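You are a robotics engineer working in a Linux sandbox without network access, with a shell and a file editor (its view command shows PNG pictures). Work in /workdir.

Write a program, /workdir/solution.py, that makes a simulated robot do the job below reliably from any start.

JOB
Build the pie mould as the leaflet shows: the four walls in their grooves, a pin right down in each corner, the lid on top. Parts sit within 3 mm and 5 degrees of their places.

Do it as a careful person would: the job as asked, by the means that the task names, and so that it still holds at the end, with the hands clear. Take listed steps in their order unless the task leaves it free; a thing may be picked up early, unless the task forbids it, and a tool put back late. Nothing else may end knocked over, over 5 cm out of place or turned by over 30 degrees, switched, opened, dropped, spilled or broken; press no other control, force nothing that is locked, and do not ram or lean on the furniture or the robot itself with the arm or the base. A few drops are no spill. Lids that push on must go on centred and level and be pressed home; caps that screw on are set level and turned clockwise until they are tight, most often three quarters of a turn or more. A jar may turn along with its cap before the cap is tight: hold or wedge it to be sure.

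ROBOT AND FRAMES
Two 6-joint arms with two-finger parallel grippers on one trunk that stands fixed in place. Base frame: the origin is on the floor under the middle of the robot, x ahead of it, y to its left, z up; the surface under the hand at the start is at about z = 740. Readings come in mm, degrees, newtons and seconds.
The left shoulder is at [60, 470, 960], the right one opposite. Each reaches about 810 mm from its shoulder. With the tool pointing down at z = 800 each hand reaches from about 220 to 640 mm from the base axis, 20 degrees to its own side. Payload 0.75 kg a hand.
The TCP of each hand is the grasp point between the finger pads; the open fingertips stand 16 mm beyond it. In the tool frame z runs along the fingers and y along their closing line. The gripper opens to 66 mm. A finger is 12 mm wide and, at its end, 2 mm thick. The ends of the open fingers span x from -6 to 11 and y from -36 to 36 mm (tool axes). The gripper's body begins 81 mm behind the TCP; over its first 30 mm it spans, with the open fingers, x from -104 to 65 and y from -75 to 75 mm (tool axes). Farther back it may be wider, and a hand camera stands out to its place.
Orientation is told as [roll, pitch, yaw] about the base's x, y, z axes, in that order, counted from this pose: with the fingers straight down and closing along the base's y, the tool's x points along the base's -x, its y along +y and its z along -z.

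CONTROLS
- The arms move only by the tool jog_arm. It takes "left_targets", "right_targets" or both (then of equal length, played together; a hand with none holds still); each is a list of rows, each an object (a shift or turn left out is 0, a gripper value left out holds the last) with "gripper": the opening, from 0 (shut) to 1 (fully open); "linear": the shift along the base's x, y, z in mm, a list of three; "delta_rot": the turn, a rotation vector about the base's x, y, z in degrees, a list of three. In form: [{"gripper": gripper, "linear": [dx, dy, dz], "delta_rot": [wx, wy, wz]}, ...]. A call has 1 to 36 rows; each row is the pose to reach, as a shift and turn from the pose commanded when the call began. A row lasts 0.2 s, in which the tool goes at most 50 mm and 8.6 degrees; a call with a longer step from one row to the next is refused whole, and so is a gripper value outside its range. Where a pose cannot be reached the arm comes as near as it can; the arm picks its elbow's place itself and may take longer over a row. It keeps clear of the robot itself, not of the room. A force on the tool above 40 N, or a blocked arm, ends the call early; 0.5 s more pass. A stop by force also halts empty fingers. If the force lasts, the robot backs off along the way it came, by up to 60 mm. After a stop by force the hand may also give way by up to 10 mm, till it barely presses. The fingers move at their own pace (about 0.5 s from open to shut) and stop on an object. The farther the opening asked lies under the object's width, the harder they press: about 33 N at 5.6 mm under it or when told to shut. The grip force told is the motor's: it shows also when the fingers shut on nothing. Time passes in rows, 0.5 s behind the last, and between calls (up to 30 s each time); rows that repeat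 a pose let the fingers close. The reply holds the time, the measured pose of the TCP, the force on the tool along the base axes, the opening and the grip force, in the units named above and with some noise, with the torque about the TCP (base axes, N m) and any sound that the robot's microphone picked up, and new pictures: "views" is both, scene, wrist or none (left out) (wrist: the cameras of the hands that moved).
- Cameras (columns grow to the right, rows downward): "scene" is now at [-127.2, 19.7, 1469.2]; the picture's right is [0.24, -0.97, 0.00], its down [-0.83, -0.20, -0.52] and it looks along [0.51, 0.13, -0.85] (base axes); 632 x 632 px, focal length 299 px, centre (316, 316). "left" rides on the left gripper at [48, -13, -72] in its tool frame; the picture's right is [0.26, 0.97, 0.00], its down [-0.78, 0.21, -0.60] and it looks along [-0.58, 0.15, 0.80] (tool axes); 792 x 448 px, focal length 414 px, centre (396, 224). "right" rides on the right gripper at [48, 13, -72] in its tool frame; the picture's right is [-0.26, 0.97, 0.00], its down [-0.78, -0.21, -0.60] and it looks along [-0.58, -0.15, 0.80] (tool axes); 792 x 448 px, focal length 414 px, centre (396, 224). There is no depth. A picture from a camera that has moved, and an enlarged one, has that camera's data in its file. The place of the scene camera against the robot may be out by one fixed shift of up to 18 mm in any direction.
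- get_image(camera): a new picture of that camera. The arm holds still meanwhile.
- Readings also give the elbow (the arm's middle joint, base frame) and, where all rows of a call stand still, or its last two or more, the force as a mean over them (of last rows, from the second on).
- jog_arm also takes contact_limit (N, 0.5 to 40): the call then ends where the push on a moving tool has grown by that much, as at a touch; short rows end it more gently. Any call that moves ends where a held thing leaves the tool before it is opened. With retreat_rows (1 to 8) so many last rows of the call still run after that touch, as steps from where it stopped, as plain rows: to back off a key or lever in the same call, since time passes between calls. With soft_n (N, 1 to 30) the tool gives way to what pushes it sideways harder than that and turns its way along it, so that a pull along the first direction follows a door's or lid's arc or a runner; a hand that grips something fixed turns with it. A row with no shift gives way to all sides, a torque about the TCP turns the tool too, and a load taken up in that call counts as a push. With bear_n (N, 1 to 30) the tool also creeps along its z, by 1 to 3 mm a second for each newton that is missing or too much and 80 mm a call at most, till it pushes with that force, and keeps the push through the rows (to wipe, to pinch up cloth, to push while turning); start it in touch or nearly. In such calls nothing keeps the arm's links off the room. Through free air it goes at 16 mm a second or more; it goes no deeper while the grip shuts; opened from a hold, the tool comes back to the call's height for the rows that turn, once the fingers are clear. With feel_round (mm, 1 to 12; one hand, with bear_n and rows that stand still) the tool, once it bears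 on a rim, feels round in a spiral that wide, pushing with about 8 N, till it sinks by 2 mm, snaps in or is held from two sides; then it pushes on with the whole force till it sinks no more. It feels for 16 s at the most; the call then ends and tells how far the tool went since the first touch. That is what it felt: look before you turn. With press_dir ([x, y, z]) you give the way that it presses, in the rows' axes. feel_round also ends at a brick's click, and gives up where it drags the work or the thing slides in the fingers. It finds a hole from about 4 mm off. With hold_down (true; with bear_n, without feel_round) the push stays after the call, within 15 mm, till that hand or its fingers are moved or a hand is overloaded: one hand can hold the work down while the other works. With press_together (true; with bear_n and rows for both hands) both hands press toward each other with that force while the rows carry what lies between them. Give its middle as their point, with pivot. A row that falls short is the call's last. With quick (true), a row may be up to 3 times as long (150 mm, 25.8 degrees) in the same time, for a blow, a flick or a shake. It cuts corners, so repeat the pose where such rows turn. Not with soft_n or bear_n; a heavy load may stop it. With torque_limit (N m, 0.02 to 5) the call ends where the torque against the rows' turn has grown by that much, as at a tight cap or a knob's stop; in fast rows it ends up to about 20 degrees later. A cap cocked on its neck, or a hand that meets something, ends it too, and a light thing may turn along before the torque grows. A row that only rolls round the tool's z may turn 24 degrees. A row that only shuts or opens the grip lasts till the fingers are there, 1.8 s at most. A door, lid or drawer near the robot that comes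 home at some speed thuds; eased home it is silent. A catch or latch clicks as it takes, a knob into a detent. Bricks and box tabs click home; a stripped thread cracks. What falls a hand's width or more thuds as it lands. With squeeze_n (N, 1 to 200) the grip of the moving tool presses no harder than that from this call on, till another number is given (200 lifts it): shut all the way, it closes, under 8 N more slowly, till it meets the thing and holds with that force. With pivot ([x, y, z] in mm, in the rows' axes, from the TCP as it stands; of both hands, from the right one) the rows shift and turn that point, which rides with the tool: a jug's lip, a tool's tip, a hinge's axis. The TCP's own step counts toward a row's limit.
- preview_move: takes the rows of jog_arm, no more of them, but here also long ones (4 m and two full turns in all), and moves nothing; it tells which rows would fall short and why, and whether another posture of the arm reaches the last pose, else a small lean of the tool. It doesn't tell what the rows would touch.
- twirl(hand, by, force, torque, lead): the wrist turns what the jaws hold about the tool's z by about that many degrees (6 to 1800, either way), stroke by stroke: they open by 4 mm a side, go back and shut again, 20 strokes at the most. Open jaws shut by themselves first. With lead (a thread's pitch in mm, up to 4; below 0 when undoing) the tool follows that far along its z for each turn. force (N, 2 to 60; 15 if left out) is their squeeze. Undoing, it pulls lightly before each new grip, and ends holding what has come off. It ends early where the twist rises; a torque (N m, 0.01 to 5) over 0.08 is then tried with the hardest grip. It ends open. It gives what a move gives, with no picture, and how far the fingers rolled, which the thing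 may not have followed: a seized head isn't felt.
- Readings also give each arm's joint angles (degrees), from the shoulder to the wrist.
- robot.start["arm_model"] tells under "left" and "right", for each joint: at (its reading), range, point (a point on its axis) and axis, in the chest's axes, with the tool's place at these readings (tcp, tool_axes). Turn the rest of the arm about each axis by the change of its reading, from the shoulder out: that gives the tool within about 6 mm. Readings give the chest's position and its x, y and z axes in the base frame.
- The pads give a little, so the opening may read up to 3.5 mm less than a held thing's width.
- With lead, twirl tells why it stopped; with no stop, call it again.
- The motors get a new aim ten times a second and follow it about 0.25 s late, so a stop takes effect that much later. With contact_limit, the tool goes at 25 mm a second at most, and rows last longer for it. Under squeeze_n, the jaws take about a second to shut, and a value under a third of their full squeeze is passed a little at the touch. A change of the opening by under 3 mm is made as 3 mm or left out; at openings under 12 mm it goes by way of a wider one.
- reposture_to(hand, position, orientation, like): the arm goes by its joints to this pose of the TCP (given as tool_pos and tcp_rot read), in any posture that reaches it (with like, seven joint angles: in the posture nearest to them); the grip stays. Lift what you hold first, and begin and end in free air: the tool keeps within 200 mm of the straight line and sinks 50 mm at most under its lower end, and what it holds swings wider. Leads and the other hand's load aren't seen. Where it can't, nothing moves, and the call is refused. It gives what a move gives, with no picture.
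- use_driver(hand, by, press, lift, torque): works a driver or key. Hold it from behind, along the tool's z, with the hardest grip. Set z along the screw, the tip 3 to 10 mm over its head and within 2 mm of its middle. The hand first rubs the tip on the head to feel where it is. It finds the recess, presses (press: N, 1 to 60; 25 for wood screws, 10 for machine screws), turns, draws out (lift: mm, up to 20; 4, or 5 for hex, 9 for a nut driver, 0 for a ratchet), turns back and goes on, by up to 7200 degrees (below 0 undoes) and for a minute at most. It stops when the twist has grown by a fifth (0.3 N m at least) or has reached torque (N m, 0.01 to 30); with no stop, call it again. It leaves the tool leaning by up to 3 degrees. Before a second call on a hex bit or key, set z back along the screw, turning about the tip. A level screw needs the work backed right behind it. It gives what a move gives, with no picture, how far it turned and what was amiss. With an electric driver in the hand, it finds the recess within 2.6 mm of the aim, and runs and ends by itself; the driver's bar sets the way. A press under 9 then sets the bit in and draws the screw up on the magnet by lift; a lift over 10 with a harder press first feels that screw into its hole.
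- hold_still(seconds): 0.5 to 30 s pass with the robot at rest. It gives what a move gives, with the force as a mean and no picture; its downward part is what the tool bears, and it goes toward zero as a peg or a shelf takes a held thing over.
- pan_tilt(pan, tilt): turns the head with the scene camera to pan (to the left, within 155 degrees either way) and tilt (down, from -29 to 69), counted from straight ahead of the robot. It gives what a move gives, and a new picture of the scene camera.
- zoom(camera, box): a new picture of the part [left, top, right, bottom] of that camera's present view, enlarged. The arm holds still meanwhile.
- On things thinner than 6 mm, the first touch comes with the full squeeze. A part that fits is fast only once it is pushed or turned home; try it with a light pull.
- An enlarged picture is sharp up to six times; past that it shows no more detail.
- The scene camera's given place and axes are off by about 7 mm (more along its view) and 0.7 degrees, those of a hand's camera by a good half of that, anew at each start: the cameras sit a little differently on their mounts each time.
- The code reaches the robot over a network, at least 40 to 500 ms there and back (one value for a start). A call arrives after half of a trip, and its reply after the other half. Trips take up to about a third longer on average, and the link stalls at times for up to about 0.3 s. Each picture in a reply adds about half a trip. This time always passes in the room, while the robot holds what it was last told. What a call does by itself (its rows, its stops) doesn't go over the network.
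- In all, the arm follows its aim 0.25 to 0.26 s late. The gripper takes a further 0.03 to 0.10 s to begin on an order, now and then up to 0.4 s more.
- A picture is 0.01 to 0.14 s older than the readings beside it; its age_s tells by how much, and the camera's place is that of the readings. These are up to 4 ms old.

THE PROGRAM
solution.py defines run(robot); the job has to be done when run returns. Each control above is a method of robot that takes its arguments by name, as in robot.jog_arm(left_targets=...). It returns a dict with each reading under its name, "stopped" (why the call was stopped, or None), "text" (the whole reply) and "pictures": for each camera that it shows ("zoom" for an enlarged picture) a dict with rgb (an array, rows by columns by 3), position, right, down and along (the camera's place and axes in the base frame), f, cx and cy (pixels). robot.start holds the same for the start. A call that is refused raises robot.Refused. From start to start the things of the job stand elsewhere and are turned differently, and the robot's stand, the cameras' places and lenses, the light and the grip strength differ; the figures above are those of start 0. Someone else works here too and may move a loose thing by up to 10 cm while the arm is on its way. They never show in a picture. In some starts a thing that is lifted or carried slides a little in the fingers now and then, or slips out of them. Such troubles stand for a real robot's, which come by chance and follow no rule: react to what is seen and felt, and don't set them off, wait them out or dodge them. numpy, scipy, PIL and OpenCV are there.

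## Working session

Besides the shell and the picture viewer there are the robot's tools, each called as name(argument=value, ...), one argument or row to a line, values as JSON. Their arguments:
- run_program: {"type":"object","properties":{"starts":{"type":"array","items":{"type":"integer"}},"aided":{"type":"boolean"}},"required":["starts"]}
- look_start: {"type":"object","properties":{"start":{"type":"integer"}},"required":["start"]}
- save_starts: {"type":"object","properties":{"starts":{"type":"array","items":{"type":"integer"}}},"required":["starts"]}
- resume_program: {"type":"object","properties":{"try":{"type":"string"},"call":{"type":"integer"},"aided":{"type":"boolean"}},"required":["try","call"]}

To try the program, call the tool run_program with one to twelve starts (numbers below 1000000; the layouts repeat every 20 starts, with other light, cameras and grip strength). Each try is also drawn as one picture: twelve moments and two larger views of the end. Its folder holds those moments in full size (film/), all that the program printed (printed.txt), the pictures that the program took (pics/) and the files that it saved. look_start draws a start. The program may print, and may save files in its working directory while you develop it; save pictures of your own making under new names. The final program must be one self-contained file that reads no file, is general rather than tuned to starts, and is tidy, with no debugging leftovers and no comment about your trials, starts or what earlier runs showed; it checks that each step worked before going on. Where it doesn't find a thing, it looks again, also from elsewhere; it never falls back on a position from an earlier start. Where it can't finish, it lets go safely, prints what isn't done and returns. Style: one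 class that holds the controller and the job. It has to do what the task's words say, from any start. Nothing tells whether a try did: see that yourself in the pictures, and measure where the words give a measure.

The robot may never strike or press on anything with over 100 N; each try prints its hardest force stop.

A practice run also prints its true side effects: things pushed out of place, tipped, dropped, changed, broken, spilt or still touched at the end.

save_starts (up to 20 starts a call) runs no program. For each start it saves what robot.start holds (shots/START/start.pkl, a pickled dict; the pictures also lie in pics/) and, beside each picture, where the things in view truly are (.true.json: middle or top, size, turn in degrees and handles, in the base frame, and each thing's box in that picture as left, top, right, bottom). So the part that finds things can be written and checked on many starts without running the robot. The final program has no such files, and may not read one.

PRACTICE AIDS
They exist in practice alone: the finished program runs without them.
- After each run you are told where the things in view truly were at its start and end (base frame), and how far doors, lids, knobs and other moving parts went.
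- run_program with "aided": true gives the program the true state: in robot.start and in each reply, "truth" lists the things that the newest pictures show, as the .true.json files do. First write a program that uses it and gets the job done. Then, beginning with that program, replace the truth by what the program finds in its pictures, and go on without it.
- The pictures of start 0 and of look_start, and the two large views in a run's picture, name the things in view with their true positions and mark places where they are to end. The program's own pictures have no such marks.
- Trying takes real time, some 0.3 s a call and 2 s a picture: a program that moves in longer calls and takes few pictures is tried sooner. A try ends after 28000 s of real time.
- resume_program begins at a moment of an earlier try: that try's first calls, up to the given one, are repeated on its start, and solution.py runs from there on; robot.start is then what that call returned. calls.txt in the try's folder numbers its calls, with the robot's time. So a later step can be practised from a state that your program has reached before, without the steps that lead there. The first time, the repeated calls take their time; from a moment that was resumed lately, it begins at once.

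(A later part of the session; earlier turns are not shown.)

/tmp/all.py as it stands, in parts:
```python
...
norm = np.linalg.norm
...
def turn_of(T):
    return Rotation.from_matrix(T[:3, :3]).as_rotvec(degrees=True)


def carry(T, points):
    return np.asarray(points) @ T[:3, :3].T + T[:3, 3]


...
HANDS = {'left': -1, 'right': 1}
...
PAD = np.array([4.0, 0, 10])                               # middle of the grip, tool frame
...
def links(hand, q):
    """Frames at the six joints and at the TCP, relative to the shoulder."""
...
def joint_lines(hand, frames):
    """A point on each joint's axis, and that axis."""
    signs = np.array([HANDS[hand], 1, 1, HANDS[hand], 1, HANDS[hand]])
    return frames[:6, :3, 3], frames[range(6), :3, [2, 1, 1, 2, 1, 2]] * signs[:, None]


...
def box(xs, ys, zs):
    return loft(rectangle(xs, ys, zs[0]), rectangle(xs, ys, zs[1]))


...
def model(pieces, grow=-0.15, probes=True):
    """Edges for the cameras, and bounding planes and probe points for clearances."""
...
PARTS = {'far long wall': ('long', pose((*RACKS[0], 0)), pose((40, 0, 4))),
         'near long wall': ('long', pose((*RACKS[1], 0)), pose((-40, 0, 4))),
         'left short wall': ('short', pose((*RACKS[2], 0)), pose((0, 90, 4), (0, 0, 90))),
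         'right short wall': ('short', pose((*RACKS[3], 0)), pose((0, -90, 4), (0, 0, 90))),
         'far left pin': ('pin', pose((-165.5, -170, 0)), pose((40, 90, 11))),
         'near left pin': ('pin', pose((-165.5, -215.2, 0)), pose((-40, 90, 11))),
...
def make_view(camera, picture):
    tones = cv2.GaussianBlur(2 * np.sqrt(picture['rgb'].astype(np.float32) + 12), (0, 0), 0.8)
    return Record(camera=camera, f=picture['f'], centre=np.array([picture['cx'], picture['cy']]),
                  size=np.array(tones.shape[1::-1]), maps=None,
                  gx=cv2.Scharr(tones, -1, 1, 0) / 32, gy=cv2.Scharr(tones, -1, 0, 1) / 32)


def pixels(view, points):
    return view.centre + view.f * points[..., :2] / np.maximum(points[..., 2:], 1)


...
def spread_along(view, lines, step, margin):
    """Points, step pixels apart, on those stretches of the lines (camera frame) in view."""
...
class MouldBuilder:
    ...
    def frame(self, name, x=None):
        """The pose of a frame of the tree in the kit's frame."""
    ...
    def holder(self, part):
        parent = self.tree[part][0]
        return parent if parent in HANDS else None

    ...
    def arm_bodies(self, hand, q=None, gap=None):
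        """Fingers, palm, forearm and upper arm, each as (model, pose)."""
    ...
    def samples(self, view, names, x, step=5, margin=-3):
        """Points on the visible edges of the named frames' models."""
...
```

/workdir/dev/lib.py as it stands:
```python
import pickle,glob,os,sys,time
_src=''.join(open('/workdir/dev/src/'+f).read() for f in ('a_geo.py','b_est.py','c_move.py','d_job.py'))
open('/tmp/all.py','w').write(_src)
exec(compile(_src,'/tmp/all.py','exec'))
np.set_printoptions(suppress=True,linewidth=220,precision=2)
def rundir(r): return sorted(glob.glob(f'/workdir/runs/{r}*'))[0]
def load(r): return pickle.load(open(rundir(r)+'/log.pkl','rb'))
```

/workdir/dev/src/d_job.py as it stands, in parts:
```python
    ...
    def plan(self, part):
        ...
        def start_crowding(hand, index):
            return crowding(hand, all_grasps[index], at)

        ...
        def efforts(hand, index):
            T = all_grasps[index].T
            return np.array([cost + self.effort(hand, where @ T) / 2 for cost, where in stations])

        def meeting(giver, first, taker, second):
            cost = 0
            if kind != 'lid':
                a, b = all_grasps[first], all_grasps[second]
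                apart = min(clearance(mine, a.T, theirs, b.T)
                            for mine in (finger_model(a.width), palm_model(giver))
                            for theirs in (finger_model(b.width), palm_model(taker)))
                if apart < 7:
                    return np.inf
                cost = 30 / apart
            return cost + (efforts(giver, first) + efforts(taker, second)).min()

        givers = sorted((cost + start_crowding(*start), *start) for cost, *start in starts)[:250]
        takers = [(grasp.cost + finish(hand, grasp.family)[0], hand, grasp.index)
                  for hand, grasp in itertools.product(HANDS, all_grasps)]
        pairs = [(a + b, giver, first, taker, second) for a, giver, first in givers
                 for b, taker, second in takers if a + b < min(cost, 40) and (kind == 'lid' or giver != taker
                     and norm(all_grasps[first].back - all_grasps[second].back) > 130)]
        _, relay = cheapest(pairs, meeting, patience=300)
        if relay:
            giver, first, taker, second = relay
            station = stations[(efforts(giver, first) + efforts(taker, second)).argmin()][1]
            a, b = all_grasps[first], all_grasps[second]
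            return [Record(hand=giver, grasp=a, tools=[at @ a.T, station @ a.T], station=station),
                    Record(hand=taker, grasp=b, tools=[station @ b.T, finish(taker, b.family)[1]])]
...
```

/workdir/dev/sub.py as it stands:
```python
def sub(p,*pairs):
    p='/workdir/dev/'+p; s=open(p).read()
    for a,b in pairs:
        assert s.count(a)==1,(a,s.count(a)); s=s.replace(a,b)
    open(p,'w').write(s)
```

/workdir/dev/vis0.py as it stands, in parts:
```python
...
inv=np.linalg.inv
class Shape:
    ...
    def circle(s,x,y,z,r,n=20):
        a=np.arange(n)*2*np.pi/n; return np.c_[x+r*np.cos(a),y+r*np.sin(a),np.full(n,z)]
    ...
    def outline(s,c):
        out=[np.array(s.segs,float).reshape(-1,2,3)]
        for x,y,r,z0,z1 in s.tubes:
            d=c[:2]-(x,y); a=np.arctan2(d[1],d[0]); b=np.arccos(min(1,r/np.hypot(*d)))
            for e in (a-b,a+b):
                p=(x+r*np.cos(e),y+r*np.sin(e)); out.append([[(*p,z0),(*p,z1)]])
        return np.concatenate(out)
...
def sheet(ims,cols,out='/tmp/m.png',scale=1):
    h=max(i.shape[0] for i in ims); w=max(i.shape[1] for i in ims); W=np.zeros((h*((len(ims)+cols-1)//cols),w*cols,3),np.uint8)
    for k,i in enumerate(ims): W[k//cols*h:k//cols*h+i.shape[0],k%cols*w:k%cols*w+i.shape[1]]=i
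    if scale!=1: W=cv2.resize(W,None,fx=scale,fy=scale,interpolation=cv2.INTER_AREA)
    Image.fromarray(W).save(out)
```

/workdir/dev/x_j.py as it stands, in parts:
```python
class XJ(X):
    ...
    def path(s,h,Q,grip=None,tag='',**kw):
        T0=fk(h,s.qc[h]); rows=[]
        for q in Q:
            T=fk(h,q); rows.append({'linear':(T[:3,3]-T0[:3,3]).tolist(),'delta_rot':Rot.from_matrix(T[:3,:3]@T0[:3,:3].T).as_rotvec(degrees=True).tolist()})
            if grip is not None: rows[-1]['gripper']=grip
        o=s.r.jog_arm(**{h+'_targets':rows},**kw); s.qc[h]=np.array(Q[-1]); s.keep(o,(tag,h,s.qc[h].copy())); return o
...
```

```bash
cd /workdir/dev; python3 - <<'EOF'
from sub import sub
sub('src/d_job.py',
("""            return cost + (efforts(giver, first) + efforts(taker, second)).min()

        givers = sorted((cost + start_crowding(*start), *start) for cost, *start in starts)[:250]
""","""            return (cost + start_crowding(giver, first)
                    + (efforts(giver, first) + efforts(taker, second)).min())

"""),
("""        pairs = [(a + b, giver, first, taker, second) for a, giver, first in givers
""","""        pairs = [(a + b, giver, first, taker, second) for a, giver, first in starts
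"""))
EOF
export OMP_NUM_THREADS=1; (python3 t_plan.py 1 2 9 > /tmp/a.txt &  python3 t_plan.py 11 12 16 17 > /tmp/b.txt; wait); cat /tmp/a.txt /tmp/b.txt
```

```text
1 (460, -20) rows 1402 time 27 
   far long wall: L s10,z60 t30^- e47 | near long wall: L s0,z60 t10^- e45 | left short wall: L s0,z61 t0v+ e53 | right short wall: L s14,z65 t35^- e100 > R s-14,z65 t40v+ e98 | far left pin: L s0,z74 t40^- e45 | near left pin: R s0,z74 t25v- e51 | far right pin: R s0,z74 t5v- e56 | near right pin: R s0,z74 t0v- e74 | lid: R s0,z33 t10^+ e48
2 (560, 30) rows 1495 time 27 
   far long wall: L s50,z60 t50v- e39 (5s) | near long wall: L s10,z60 t20^- e43 | left short wall: L s0,z61 t10^- e44 | right short wall: L s14,z65 t35^- e88 > R s-14,z65 t40v+ e64 | far left pin: L s0,z74 t35^- e45 | near left pin: L s0,z74 t50^- e43 | far right pin: R s0,z74 t35^- e52 | near right pin: R s0,z74 t20v- e59 | lid: R s0,z33 t45^+ e43
9 (610, 30) rows 1500 time 23 
   far long wall: L s40,z60 t40v- e41 lean18 | near long wall: L s20,z60 t40v- e41 | left short wall: L s0,z61 t25^- e46 | right short wall: L s14,z65 t35^- e72 > R s-14,z65 t40v+ e47 | far left pin: L s0,z74 t45^- e46 | near left pin: L s0,z74 t55v- e37 | far right pin: R s0,z74 t45^- e50 | near right pin: R s0,z74 t30v+ e58 | lid: R s0,z33 t45v+ e28
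11 (510, 30) rows 1449 time 30 
   far long wall: L s10,z60 t30^- e40 | near long wall: L s0,z60 t10^- e47 | left short wall: L s0,z61 t0v+ e50 | right short wall: L s14,z65 t35^- e100 > R s-14,z65 t40v+ e76 | far left pin: L s0,z74 t30^- e48 | near left pin: L s0,z74 t40v- e42 | far right pin: R s0,z74 t25v- e57 | near right pin: R s0,z74 t10v+ e59 | lid: R s0,z33 t30^+ e43
12 (560, -20) rows 1392 time 28 
   far long wall: L s30,z60 t40^- e37 lean12 | near long wall: L s20,z60 t30^- e40 | left short wall: L s0,z61 t20^- e41 | right short wall: L s14,z65 t35^- e83 > R s-14,z65 t40v+ e78 | far left pin: L s0,z74 t50v- e41 | near left pin: R s0,z74 t40v- e45 | far right pin: R s0,z74 t25v- e51 | near right pin: R s0,z74 t10v+ e57 | lid: R s0,z33 t30v- e43
16 (510, -20) rows 1447 time 25 
   far long wall: L s30,z60 t40^- e40 | near long wall: L s10,z60 t20^- e46 | left short wall: L s0,z61 t10^- e47 | right short wall: L s14,z65 t35^- e97 > R s-14,z65 t40v+ e89 | far left pin: L s0,z74 t45^- e44 | near left pin: R s0,z74 t35v- e54 | far right pin: R s0,z74 t15v- e54 | near right pin: R s0,z74 t0v+ e60 | lid: R s0,z33 t20^- e45
17 (610, 130) rows 1328 time 25 
   far long wall: L s10,z60 t35^- e36 lean9 | near long wall: L s10,z60 t15^- e44 | left short wall: L s0,z61 t10^- e50 | right short wall: L s0,z61 t50v- e44 | far left pin: L s0,z74 t25^- e56 | near left pin: L s0,z74 t30^- e47 | far right pin: L s0,z74 t50^- e44 | near right pin: R s0,z74 t45^+ e47 | lid: R s0,z33 t10^- e28 > L s0,z33 t35^- e37 (5s) | FAIL NotImplementedError() build:1173 fetch:1163
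```

```bash
cd /workdir/dev; cat > rep.py <<'EOF'
"""offline access to the fits of a run"""
from lib import *
import json
from PIL import Image
from vis0 import sheet
class Run:
    def __init__(s,r):
        s.dir=rundir(r); s.L=load(r); s.pics={}
        files=sorted(f for f in glob.glob(s.dir+'/pics/*.png') if '/000_' not in f); k=0
        for e in s.L['log']:
            for c,p in e['reply']['pictures'].items():
                s.pics[e['n']]=(files[k] if k<len(files) else None,p); k+=1
    def view(s,camera,n):
        f,p=s.pics[n]; rgb=np.array(Image.open(f).convert('RGB')); v=make_view(camera,dict(p,rgb=rgb)); v.rgb=rgb; v.n=n; return v
    def builder(s,state,cls=None):
        cls=cls or MouldBuilder; b=cls.__new__(cls); vars(b).update(pickle.loads(pickle.dumps(state)),lenses=s.L['lenses']); return b
    def fit(s,i,cls=None):
        f=s.L['fits'][i]; return s.builder(f['state'],cls),[s.view(*v) for v in f['views']],f
def wire(b,v,bodies,im=None,colour=(0,255,255)):
    im=v.rgb.copy() if im is None else im
    for shape,T in bodies:
        M=inv(b.frame(v.camera+' camera'))@T
        pts,_=spread_along(v,carry(M,outline(shape,inv(M)[:3,3])),3,0)
        for u in pixels(v,pts)-.5: cv2.circle(im,(int(u[0]*16),int(u[1]*16)),6,colour,-1,cv2.LINE_AA,4)
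    return im
EOF
cat > t_ov.py <<'EOF'
from rep import *
R=Run('008'); ims=[]
for i,cam in ((35,'right'),(86,'scene'),(104,'right'),(141,'left')):
    b,views,f=R.fit(i); v=[v for v in views if v.camera==cam][0]
    h=[b.holder(p) for p in PARTS if b.holder(p)][0]
    v.rgb=(255*(v.rgb/255.)**.55).astype(np.uint8)
    ims.append(wire(b,v,b.arm_bodies(h)[:2]))
sheet(ims,2)
EOF
OMP_NUM_THREADS=1 python3 t_ov.py
```

```text
(no output)
```

View /tmp/m.png

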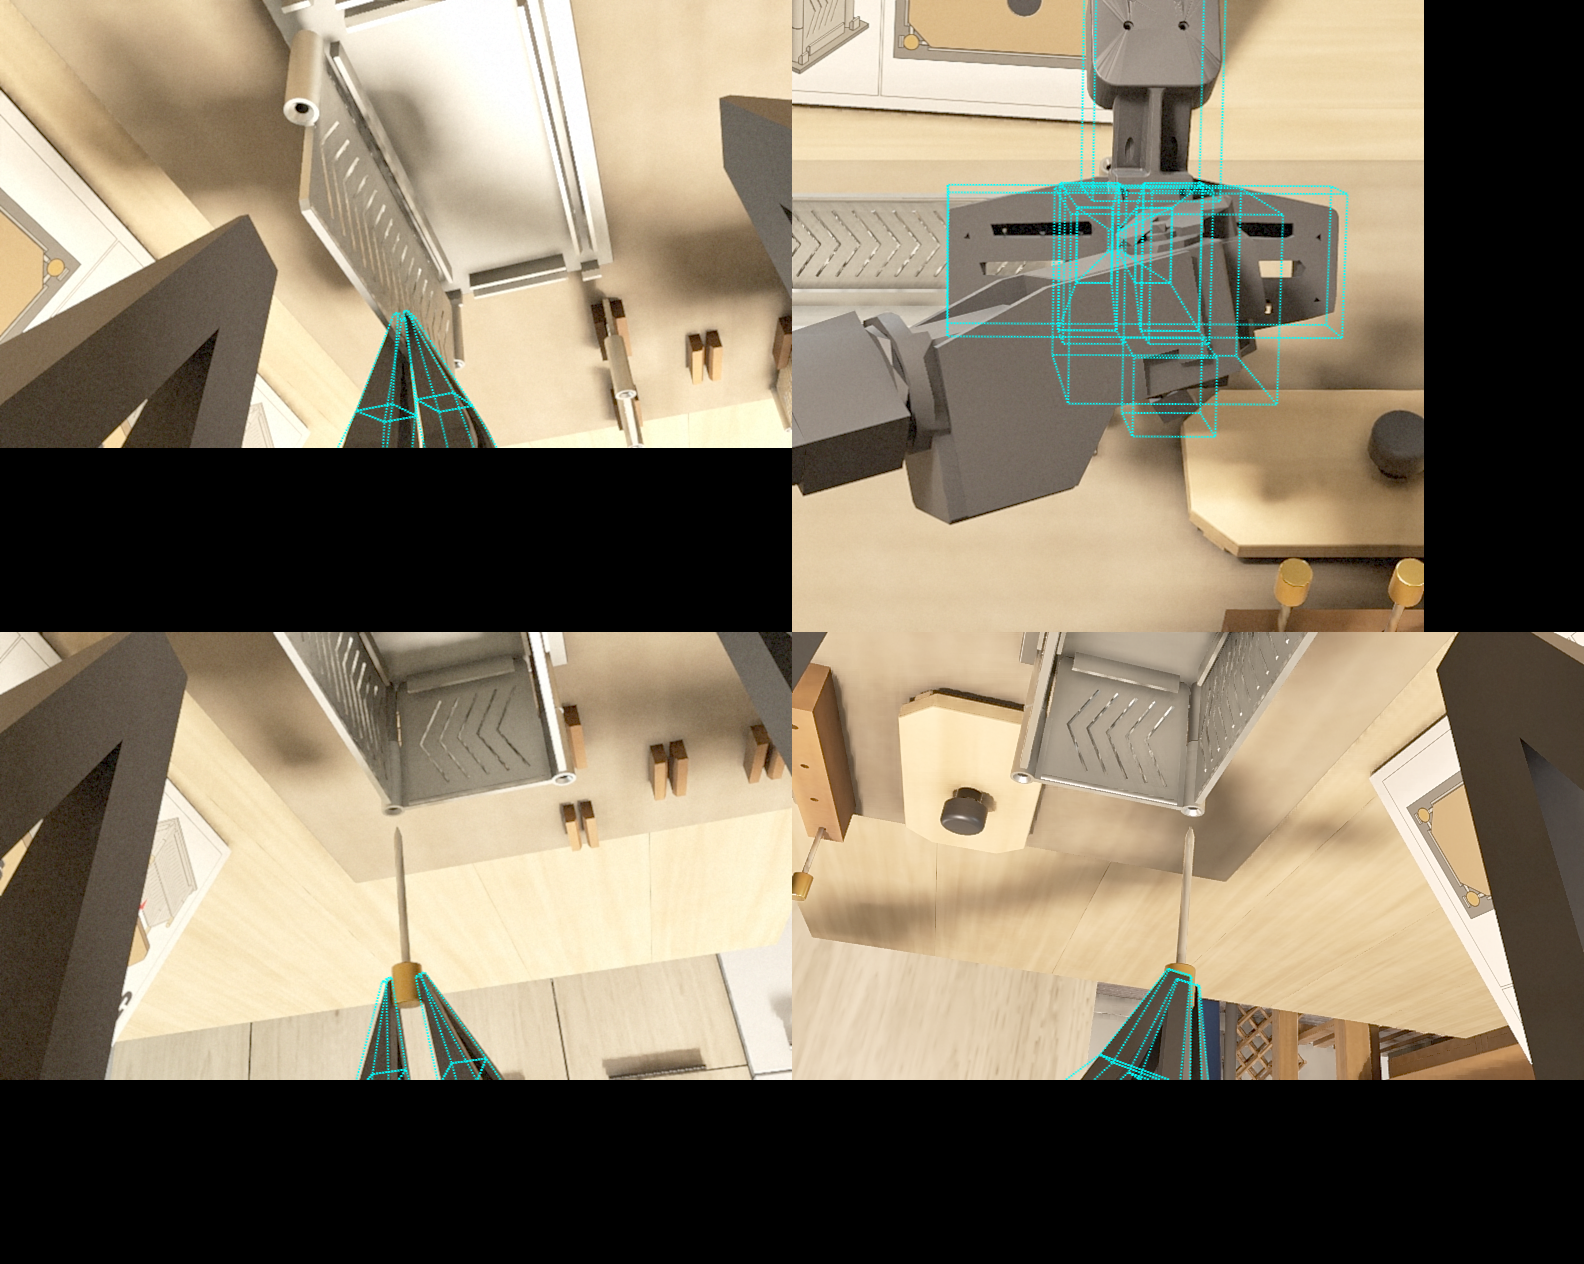

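```bash
cd /workdir/dev; cat > t_drift.py <<'EOF'
from rep import *
R=Run(sys.argv[1]); F=R.L['fits']; last={}
for i,f in enumerate(F[:-1]):
    cam=f['views'][0][0]
    if f['names'][0]=='kit' and cam in HANDS and f['good']:
        b0=R.builder(f['state']); b1,views,_=R.fit(i); b1.fit(views,f['names'])
        dq=b0.q[cam]-last.get(cam,b0.q[cam]); last[cam]=b0.q[cam]
        d=inv(b0.frame(cam))@b1.frame(cam)
        if norm(dq)>0.1: print(i,cam[0],f'{norm(dq):5.1f}',np.array2string(carry(d,PAD)-PAD,precision=1),turn_of(d),'held' if any(b0.holder(p)==cam for p in PARTS) else '', 'n',len(b1.samples(views[0],f['names'],b1.x).spots))
b=R.builder(R.L['end'])
for k,s in b.block.items():
    if k not in PARTS: print(k,b.x[s],np.sqrt(np.diag(b.P)[s]))
EOF
OMP_NUM_THREADS=1 python3 t_drift.py 008 | awk 'NR>8'; cat > t_ov.py <<'EOF'
from rep import *
R=Run('008'); ims=[]
for i,cam in ((104,'right'),(141,'left'),(173,'left'),(177,'left')):
    b,views,f=R.fit(i); v=[v for v in views if v.camera==cam][0]; b.fit(views,f['names'])
    p=f['names'][0]; im=wire(b,v,[(b.shape(p),b.frame(p))]) if p!='lid' else v.rgb
    if p!='lid':
        u=pixels(v,carry(inv(b.frame(cam+' camera'))@b.frame(p),(0,0,0))).astype(int)
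        im=np.hstack([cv2.resize(a[u[1]-40:u[1]+40,u[0]-40:u[0]+40],None,fx=4.9,fy=4.9,interpolation=cv2.INTER_CUBIC) for a in (v.rgb,im)])
    ims.append(im)
sheet(ims,2)
EOF
OMP_NUM_THREADS=1 python3 t_ov.py
```

```text
23 r 167.8 [-0.6  0.8  0.1] [0.27 0.12 0.13]  n 1553
25 r   0.7 [-0.2 -0.2 -0.3] [0.04 0.   0.02]  n 1531
27 r 193.1 [0.2 1.2 1. ] [ 0.03 -0.22 -0.23]  n 1061
28 l 199.0 [-0.6  0.  -0.2] [ 0.08 -0.24 -0.02]  n 633
31 r   0.2 [-0.3  0.  -0. ] [-0.04 -0.01  0.03]  n 1571
37 r   0.1 [ 0.1 -0.1 -0. ] [0.   0.05 0.01]  n 1553
41 l 101.6 [-0.1  0.   0.2] [ 0.02 -0.04 -0.01]  n 364
44 r  12.9 [0.6 0.2 0.3] [ 0.02 -0.02 -0.02]  n 888
45 l 100.4 [-0.1  0.1 -1.1] [-0.22 -0.11 -0.21]  n 324
48 r  30.8 [-0.5 -0.3 -0.1] [-0.15 -0.05 -0.04]  n 1702
51 r   0.2 [0.  0.  0.1] [-0.02  0.04  0.01]  n 1493
58 l  33.3 [ 0.1 -1.3  0.2] [-0.18 -0.3  -0.27]  n 225
62 l  90.7 [-0.6 -0.  -0.2] [-0.03 -0.07  0.07] held n 164
66 l   5.4 [-0.1 -0.4 -0.4] [ 0.   -0.04  0.01] held n 164
70 l   0.3 [ 0.3  0.2 -0. ] [-0.01 -0.01 -0.05] held n 180
74 l   0.8 [-0.1  0.   0. ] [ 0.01 -0.03  0.04] held n 130
80 r  49.3 [0.4 1.  1.4] [ 0.07  0.12 -0.17]  n 1377
81 l 187.3 [-2.6  1.1 -0.1] [-0.23 -0.11 -0.18]  n 701
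84 r   0.2 [-0.5  0.  -0.4] [-0.01 -0.01  0.08]  n 618
85 l 258.4 [-0.3 -0.5 -0.3] [-0.08 -0.06  0.15] held n 163
88 r   0.1 [-0.1 -0.   0.2] [-0.05 -0.01  0.01]  n 792
89 l  21.2 [-0.7  0.1  0.2] [-0.02  0.13 -0.05] held n 157
93 l   2.4 [-0.3 -0.3 -0.5] [-0.09  0.02  0.03]  n 213
96 r  35.0 [-0.6 -0.4 -0.3] [-0.07  0.02  0.06]  n 1384
97 l 235.9 [-0.3  0.1 -0.8] [-0.19 -0.06 -0.  ]  n 452
100 r  43.1 [-0.4  0.3  0.9] [ 0.06 -0.16 -0.11]  n 905
106 r   0.1 [-0.1  0.1  0.1] [-0.02 -0.01 -0.04]  n 1014
113 l 266.6 [-0.2  0.5  0.1] [ 0.17 -0.04 -0.04]  n 592
116 r  61.5 [ 0.2  0.3 -1.8] [-0.3   0.06 -0.07]  n 578
117 l 206.8 [ 0.3  0.8 -0.5] [-0.02  0.05  0.  ]  n 936
120 r 142.1 [-0.8 -0.1 -0.4] [0.08 0.23 0.19] held n 860
121 l   0.2 [-0.6 -0.2  0.7] [ 0.12 -0.02 -0.06]  n 1403
124 l   0.2 [-0.  -0.1  0.1] [ 0.04  0.01 -0.02]  n 1363
127 r   6.7 [-0.5 -0.2 -0.2] [-0.06  0.15 -0.13]  n 936
131 r 283.3 [-0.8 -0.2 -0.6] [ 0.1  -0.05  0.12]  n 428
135 r 127.9 [-0.5 -0.1 -0.2] [ 0.02 -0.01  0.06] held n 397
136 l  45.0 [-0.2 -0.2  0.8] [-0.06  0.02  0.04]  n 963
139 r   3.7 [-0.3  0.2  0.1] [ 0.01  0.01 -0.04] held n 435
140 l   0.1 [-0.   0.   0.2] [-0.02 -0.01  0.02]  n 1034
143 r   8.1 [ 1.1 -0.4  0.1] [-0.02 -0.01 -0.06]  n 518
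144 l   0.1 [-0.2 -0.   0.1] [-0.02  0.    0.02]  n 1256
147 r  87.5 [-0.4  0.1 -0.2] [-0.04 -0.06 -0.03]  n 832
151 r 135.5 [-0.8 -0.1 -0.1] [-0.04 -0.03 -0.  ] held n 870
152 l  30.5 [0.2 0.2 0.1] [ 0.   -0.03  0.07]  n 1015
155 r   2.8 [-0.  0.  0.] [ 0.03 -0.01  0.01] held n 872
156 l   0.3 [-0.1 -0.1  0.1] [0.03 0.02 0.03]  n 1118
159 r   0.2 [ 0.  0. -0.] [ 0.01 -0.    0.04] held n 872
160 l   0.2 [-0.1  0.1 -0. ] [-0.06 -0.01 -0.02]  n 1106
163 r   6.9 [-0.1 -0.1  0.1] [ 0.03 -0.17  0.  ]  n 832
164 l   0.1 [-0.2 -0.3 -0.2] [-0.    0.01  0.01]  n 1384
167 r  87.7 [-0.5  0.5 -0.5] [-0.15 -0.03 -0.12]  n 295
171 r  96.7 [ 0.1 -0.3 -0.4] [0.14 0.   0.01] held n 58
172 l   0.1 [-0.1 -0.1 -0.1] [ 0.   -0.01  0.01]  n 756
175 r   2.6 [ 0.1  0.  -0. ] [ 0.03  0.05 -0.02] held n 57
179 r   1.0 [-0.1  0.1  0.3] [-0.08 -0.01  0.02] held n 52
183 r   1.6 [ 0.  -0.6 -0.9] [ 0.29 -0.01 -0.01]  n 104
stand [ 38.32 -28.42   0.02   0.05   0.05   0.04] [2.6  2.91 2.03 0.06 0.07 0.24]
scene camera [ 1.22  5.21  3.19  0.54 -0.28  0.03] [2.73 2.46 2.26 0.07 0.16 0.18]
left base [ 1.51 -2.02 -0.38  0.06 -0.13 -0.  ] [3.24 2.5  2.12 0.07 0.08 0.1 ]
left joints [ 0.21  0.06  0.22 -0.75 -0.47 -0.26] [0.26 0.11 0.08 0.04 0.06 0.08]
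left [-0.84 -0.24  0.53 -0.02  0.03  0.05] [0.23 0.22 0.23 0.07 0.07 0.05]
left camera [-2.74  2.9  11.77 -0.31  0.33 -0.67] [0.09 0.07 0.06 0.05 0.05 0.03]
right base [1.7  0.22 1.26 0.02 0.22 0.01] [3.17 2.5  2.12 0.08 0.08 0.1 ]
right joints [ 0.46  0.23 -0.31 -1.57  0.27 -0.46] [0.25 0.12 0.08 0.05 0.06 0.09]
right [-1.08 -1.08 -0.96  0.17  0.04 -0.06] [0.24 0.25 0.25 0.07 0.09 0.08]
right camera [ 0.63  1.24 -2.34 -0.03 -0.07 -0.  ] [0.12 0.09 0.09 0.05 0.06 0.04]
```

View /tmp/m.png

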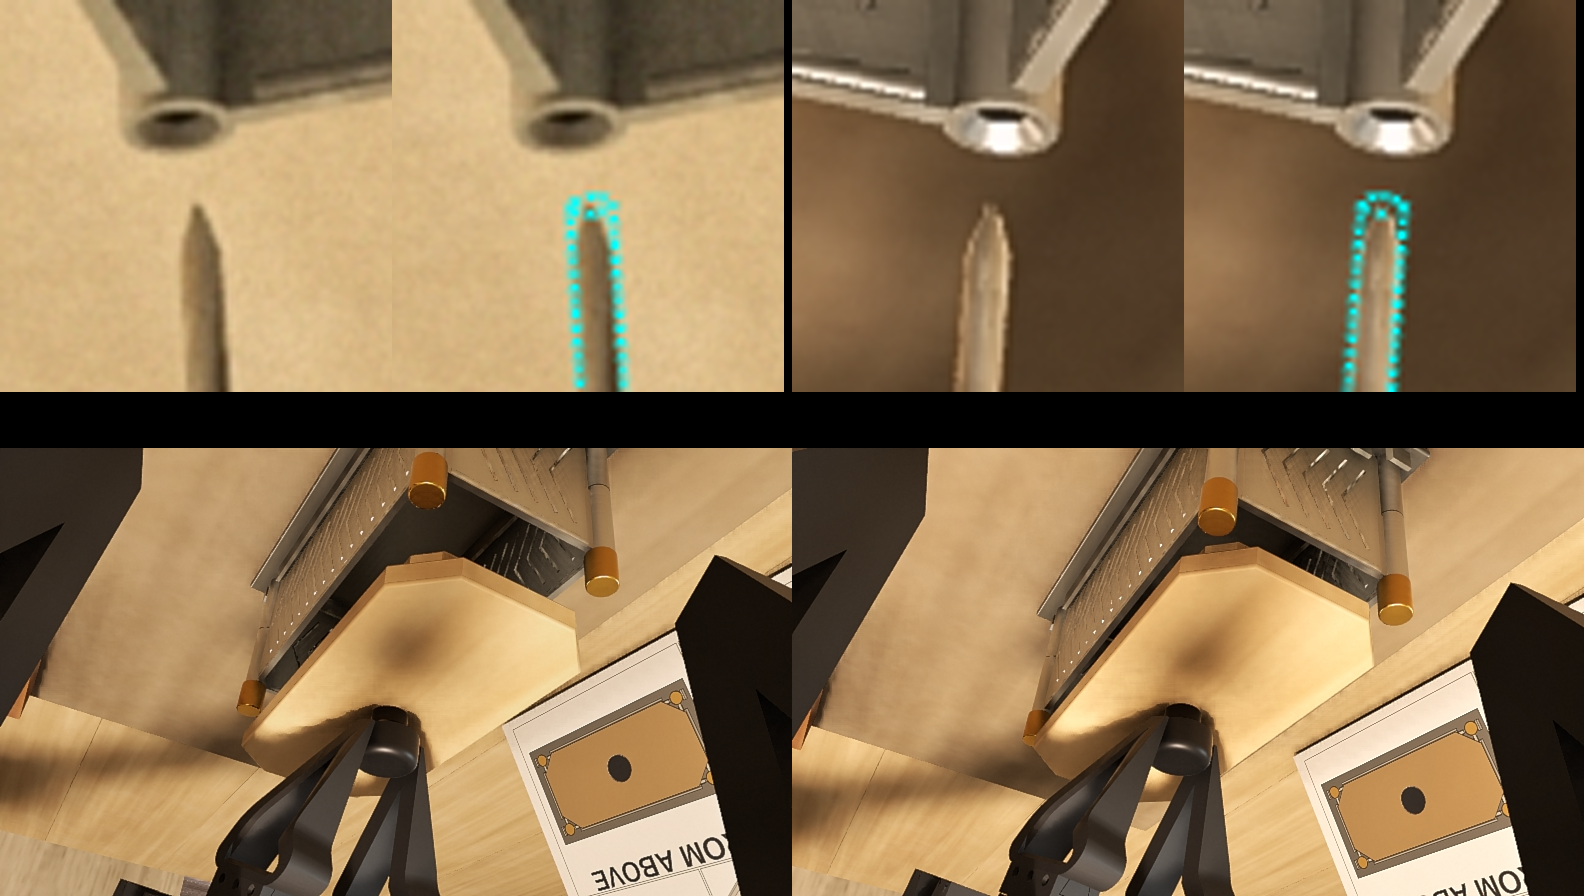

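```bash
cd /workdir/dev; cat > t_sag.py <<'EOF'
from lib import *
import importlib.util
rows={j:[] for j in range(6)}
for r in sys.argv[1:]:
  for d in sorted(glob.glob(f'/workdir/runs/{r}*')):
    if not os.path.exists(d+'/log.pkl'): continue
    L=pickle.load(open(d+'/log.pkl','rb'))
    for m in L['moves']:
        if m['a']==(False,) or m['k'].get('free') is False: continue
        p=np.r_[m['q0'][None],m['path']]; h=m['hand']; push=np.clip((p[-1]-p[-2])/0.01,-1,1)
        aim=m['aim']+push*(m['lead'][1]-m['lead'][0])/2
        fr=links(h,m['q']); pts,ax=joint_lines(h,fr)
        def tq(at,last): return (np.cross(at-pts,(0,0,-1))*ax).sum(1)*(np.arange(6)<=last)/1000
        g=np.array([tq(pts[2],1),tq(pts[3],2),tq(pts[3]+100*fr[6,:3,2],5),tq(pts[3]+100*fr[6,:3,0],5)])
        g=np.array([g[0],g[1],g[2]-tq(pts[3],5),g[3]-tq(pts[3],5)])
        for j in range(6):
            if abs(push[j])==1 and abs(p[-1,j]-p[max(0,len(p)-5),j])>.3: rows[j].append((d[-10:]+h,m['q'][j]-aim[j],push[j],*g[:,j],len(p),m['q'][j]-p[-1,j]))
for j in range(6):
    R=rows[j]; D=np.array([r[1:] for r in R]); y=D[:,0]
    A=np.c_[np.ones(len(y)),-D[:,1],D[:,2:6]]; live=np.abs(A).max(0)>1e-6
    x=np.zeros(6); x[live]=np.linalg.lstsq(A[:,live],y,rcond=None)[0]; res=y-A@x
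    keys=sorted({r[0] for r in R}); per=[np.linalg.lstsq(A[[r[0]==k for r in R]][:,:2],res[[r[0]==k for r in R]],rcond=None)[0] for k in keys]
    print(j,len(y),'const,friction,elbow,wrist,toolz,toolx',x,'res',res.std().round(2),'miss',D[:,-1].std().round(2),'per-arm sd',np.std(per,0))
EOF
python3 t_sag.py 008; cat > t_ov.py <<'EOF'
from rep import *
R=Run('008'); ims=[]
for i,cam in ((173,'left'),(169,'scene'),(169,'left'),(169,'right')):
    b,views,f=R.fit(i); v=[v for v in views if v.camera==cam][0]; b.fit(views,f['names'])
    im=wire(b,v,[(model([box((-36.5,36.5),(-86.5,86.5),(0,8))]),b.frame('lid'))])
    ims.append(im)
sheet(ims,2)
EOF
OMP_NUM_THREADS=1 python3 t_ov.py
```

```text
0 22 const,friction,elbow,wrist,toolz,toolx [-0.01  0.38  0.    0.    0.    0.  ] res 0.08 miss 0.1 per-arm sd [0.   0.04]
1 65 const,friction,elbow,wrist,toolz,toolx [0.26 0.69 3.63 0.46 0.28 0.1 ] res 0.18 miss 0.23 per-arm sd [0.03 0.02]
2 79 const,friction,elbow,wrist,toolz,toolx [-0.24  0.37  0.    2.79  3.32 -0.63] res 0.22 miss 0.26 per-arm sd [0.01 0.03]
3 43 const,friction,elbow,wrist,toolz,toolx [ 0.    0.28  0.    0.    4.78 -0.21] res 0.17 miss 0.23 per-arm sd [0.07 0.  ]
4 89 const,friction,elbow,wrist,toolz,toolx [0.01 0.1  0.   0.   0.4  0.52] res 0.23 miss 0.27 per-arm sd [0.05 0.01]
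5 49 const,friction,elbow,wrist,toolz,toolx [  0.04   0.29   0.     0.     0.   -20.65] res 0.16 miss 0.18 per-arm sd [0.04 0.03]
```

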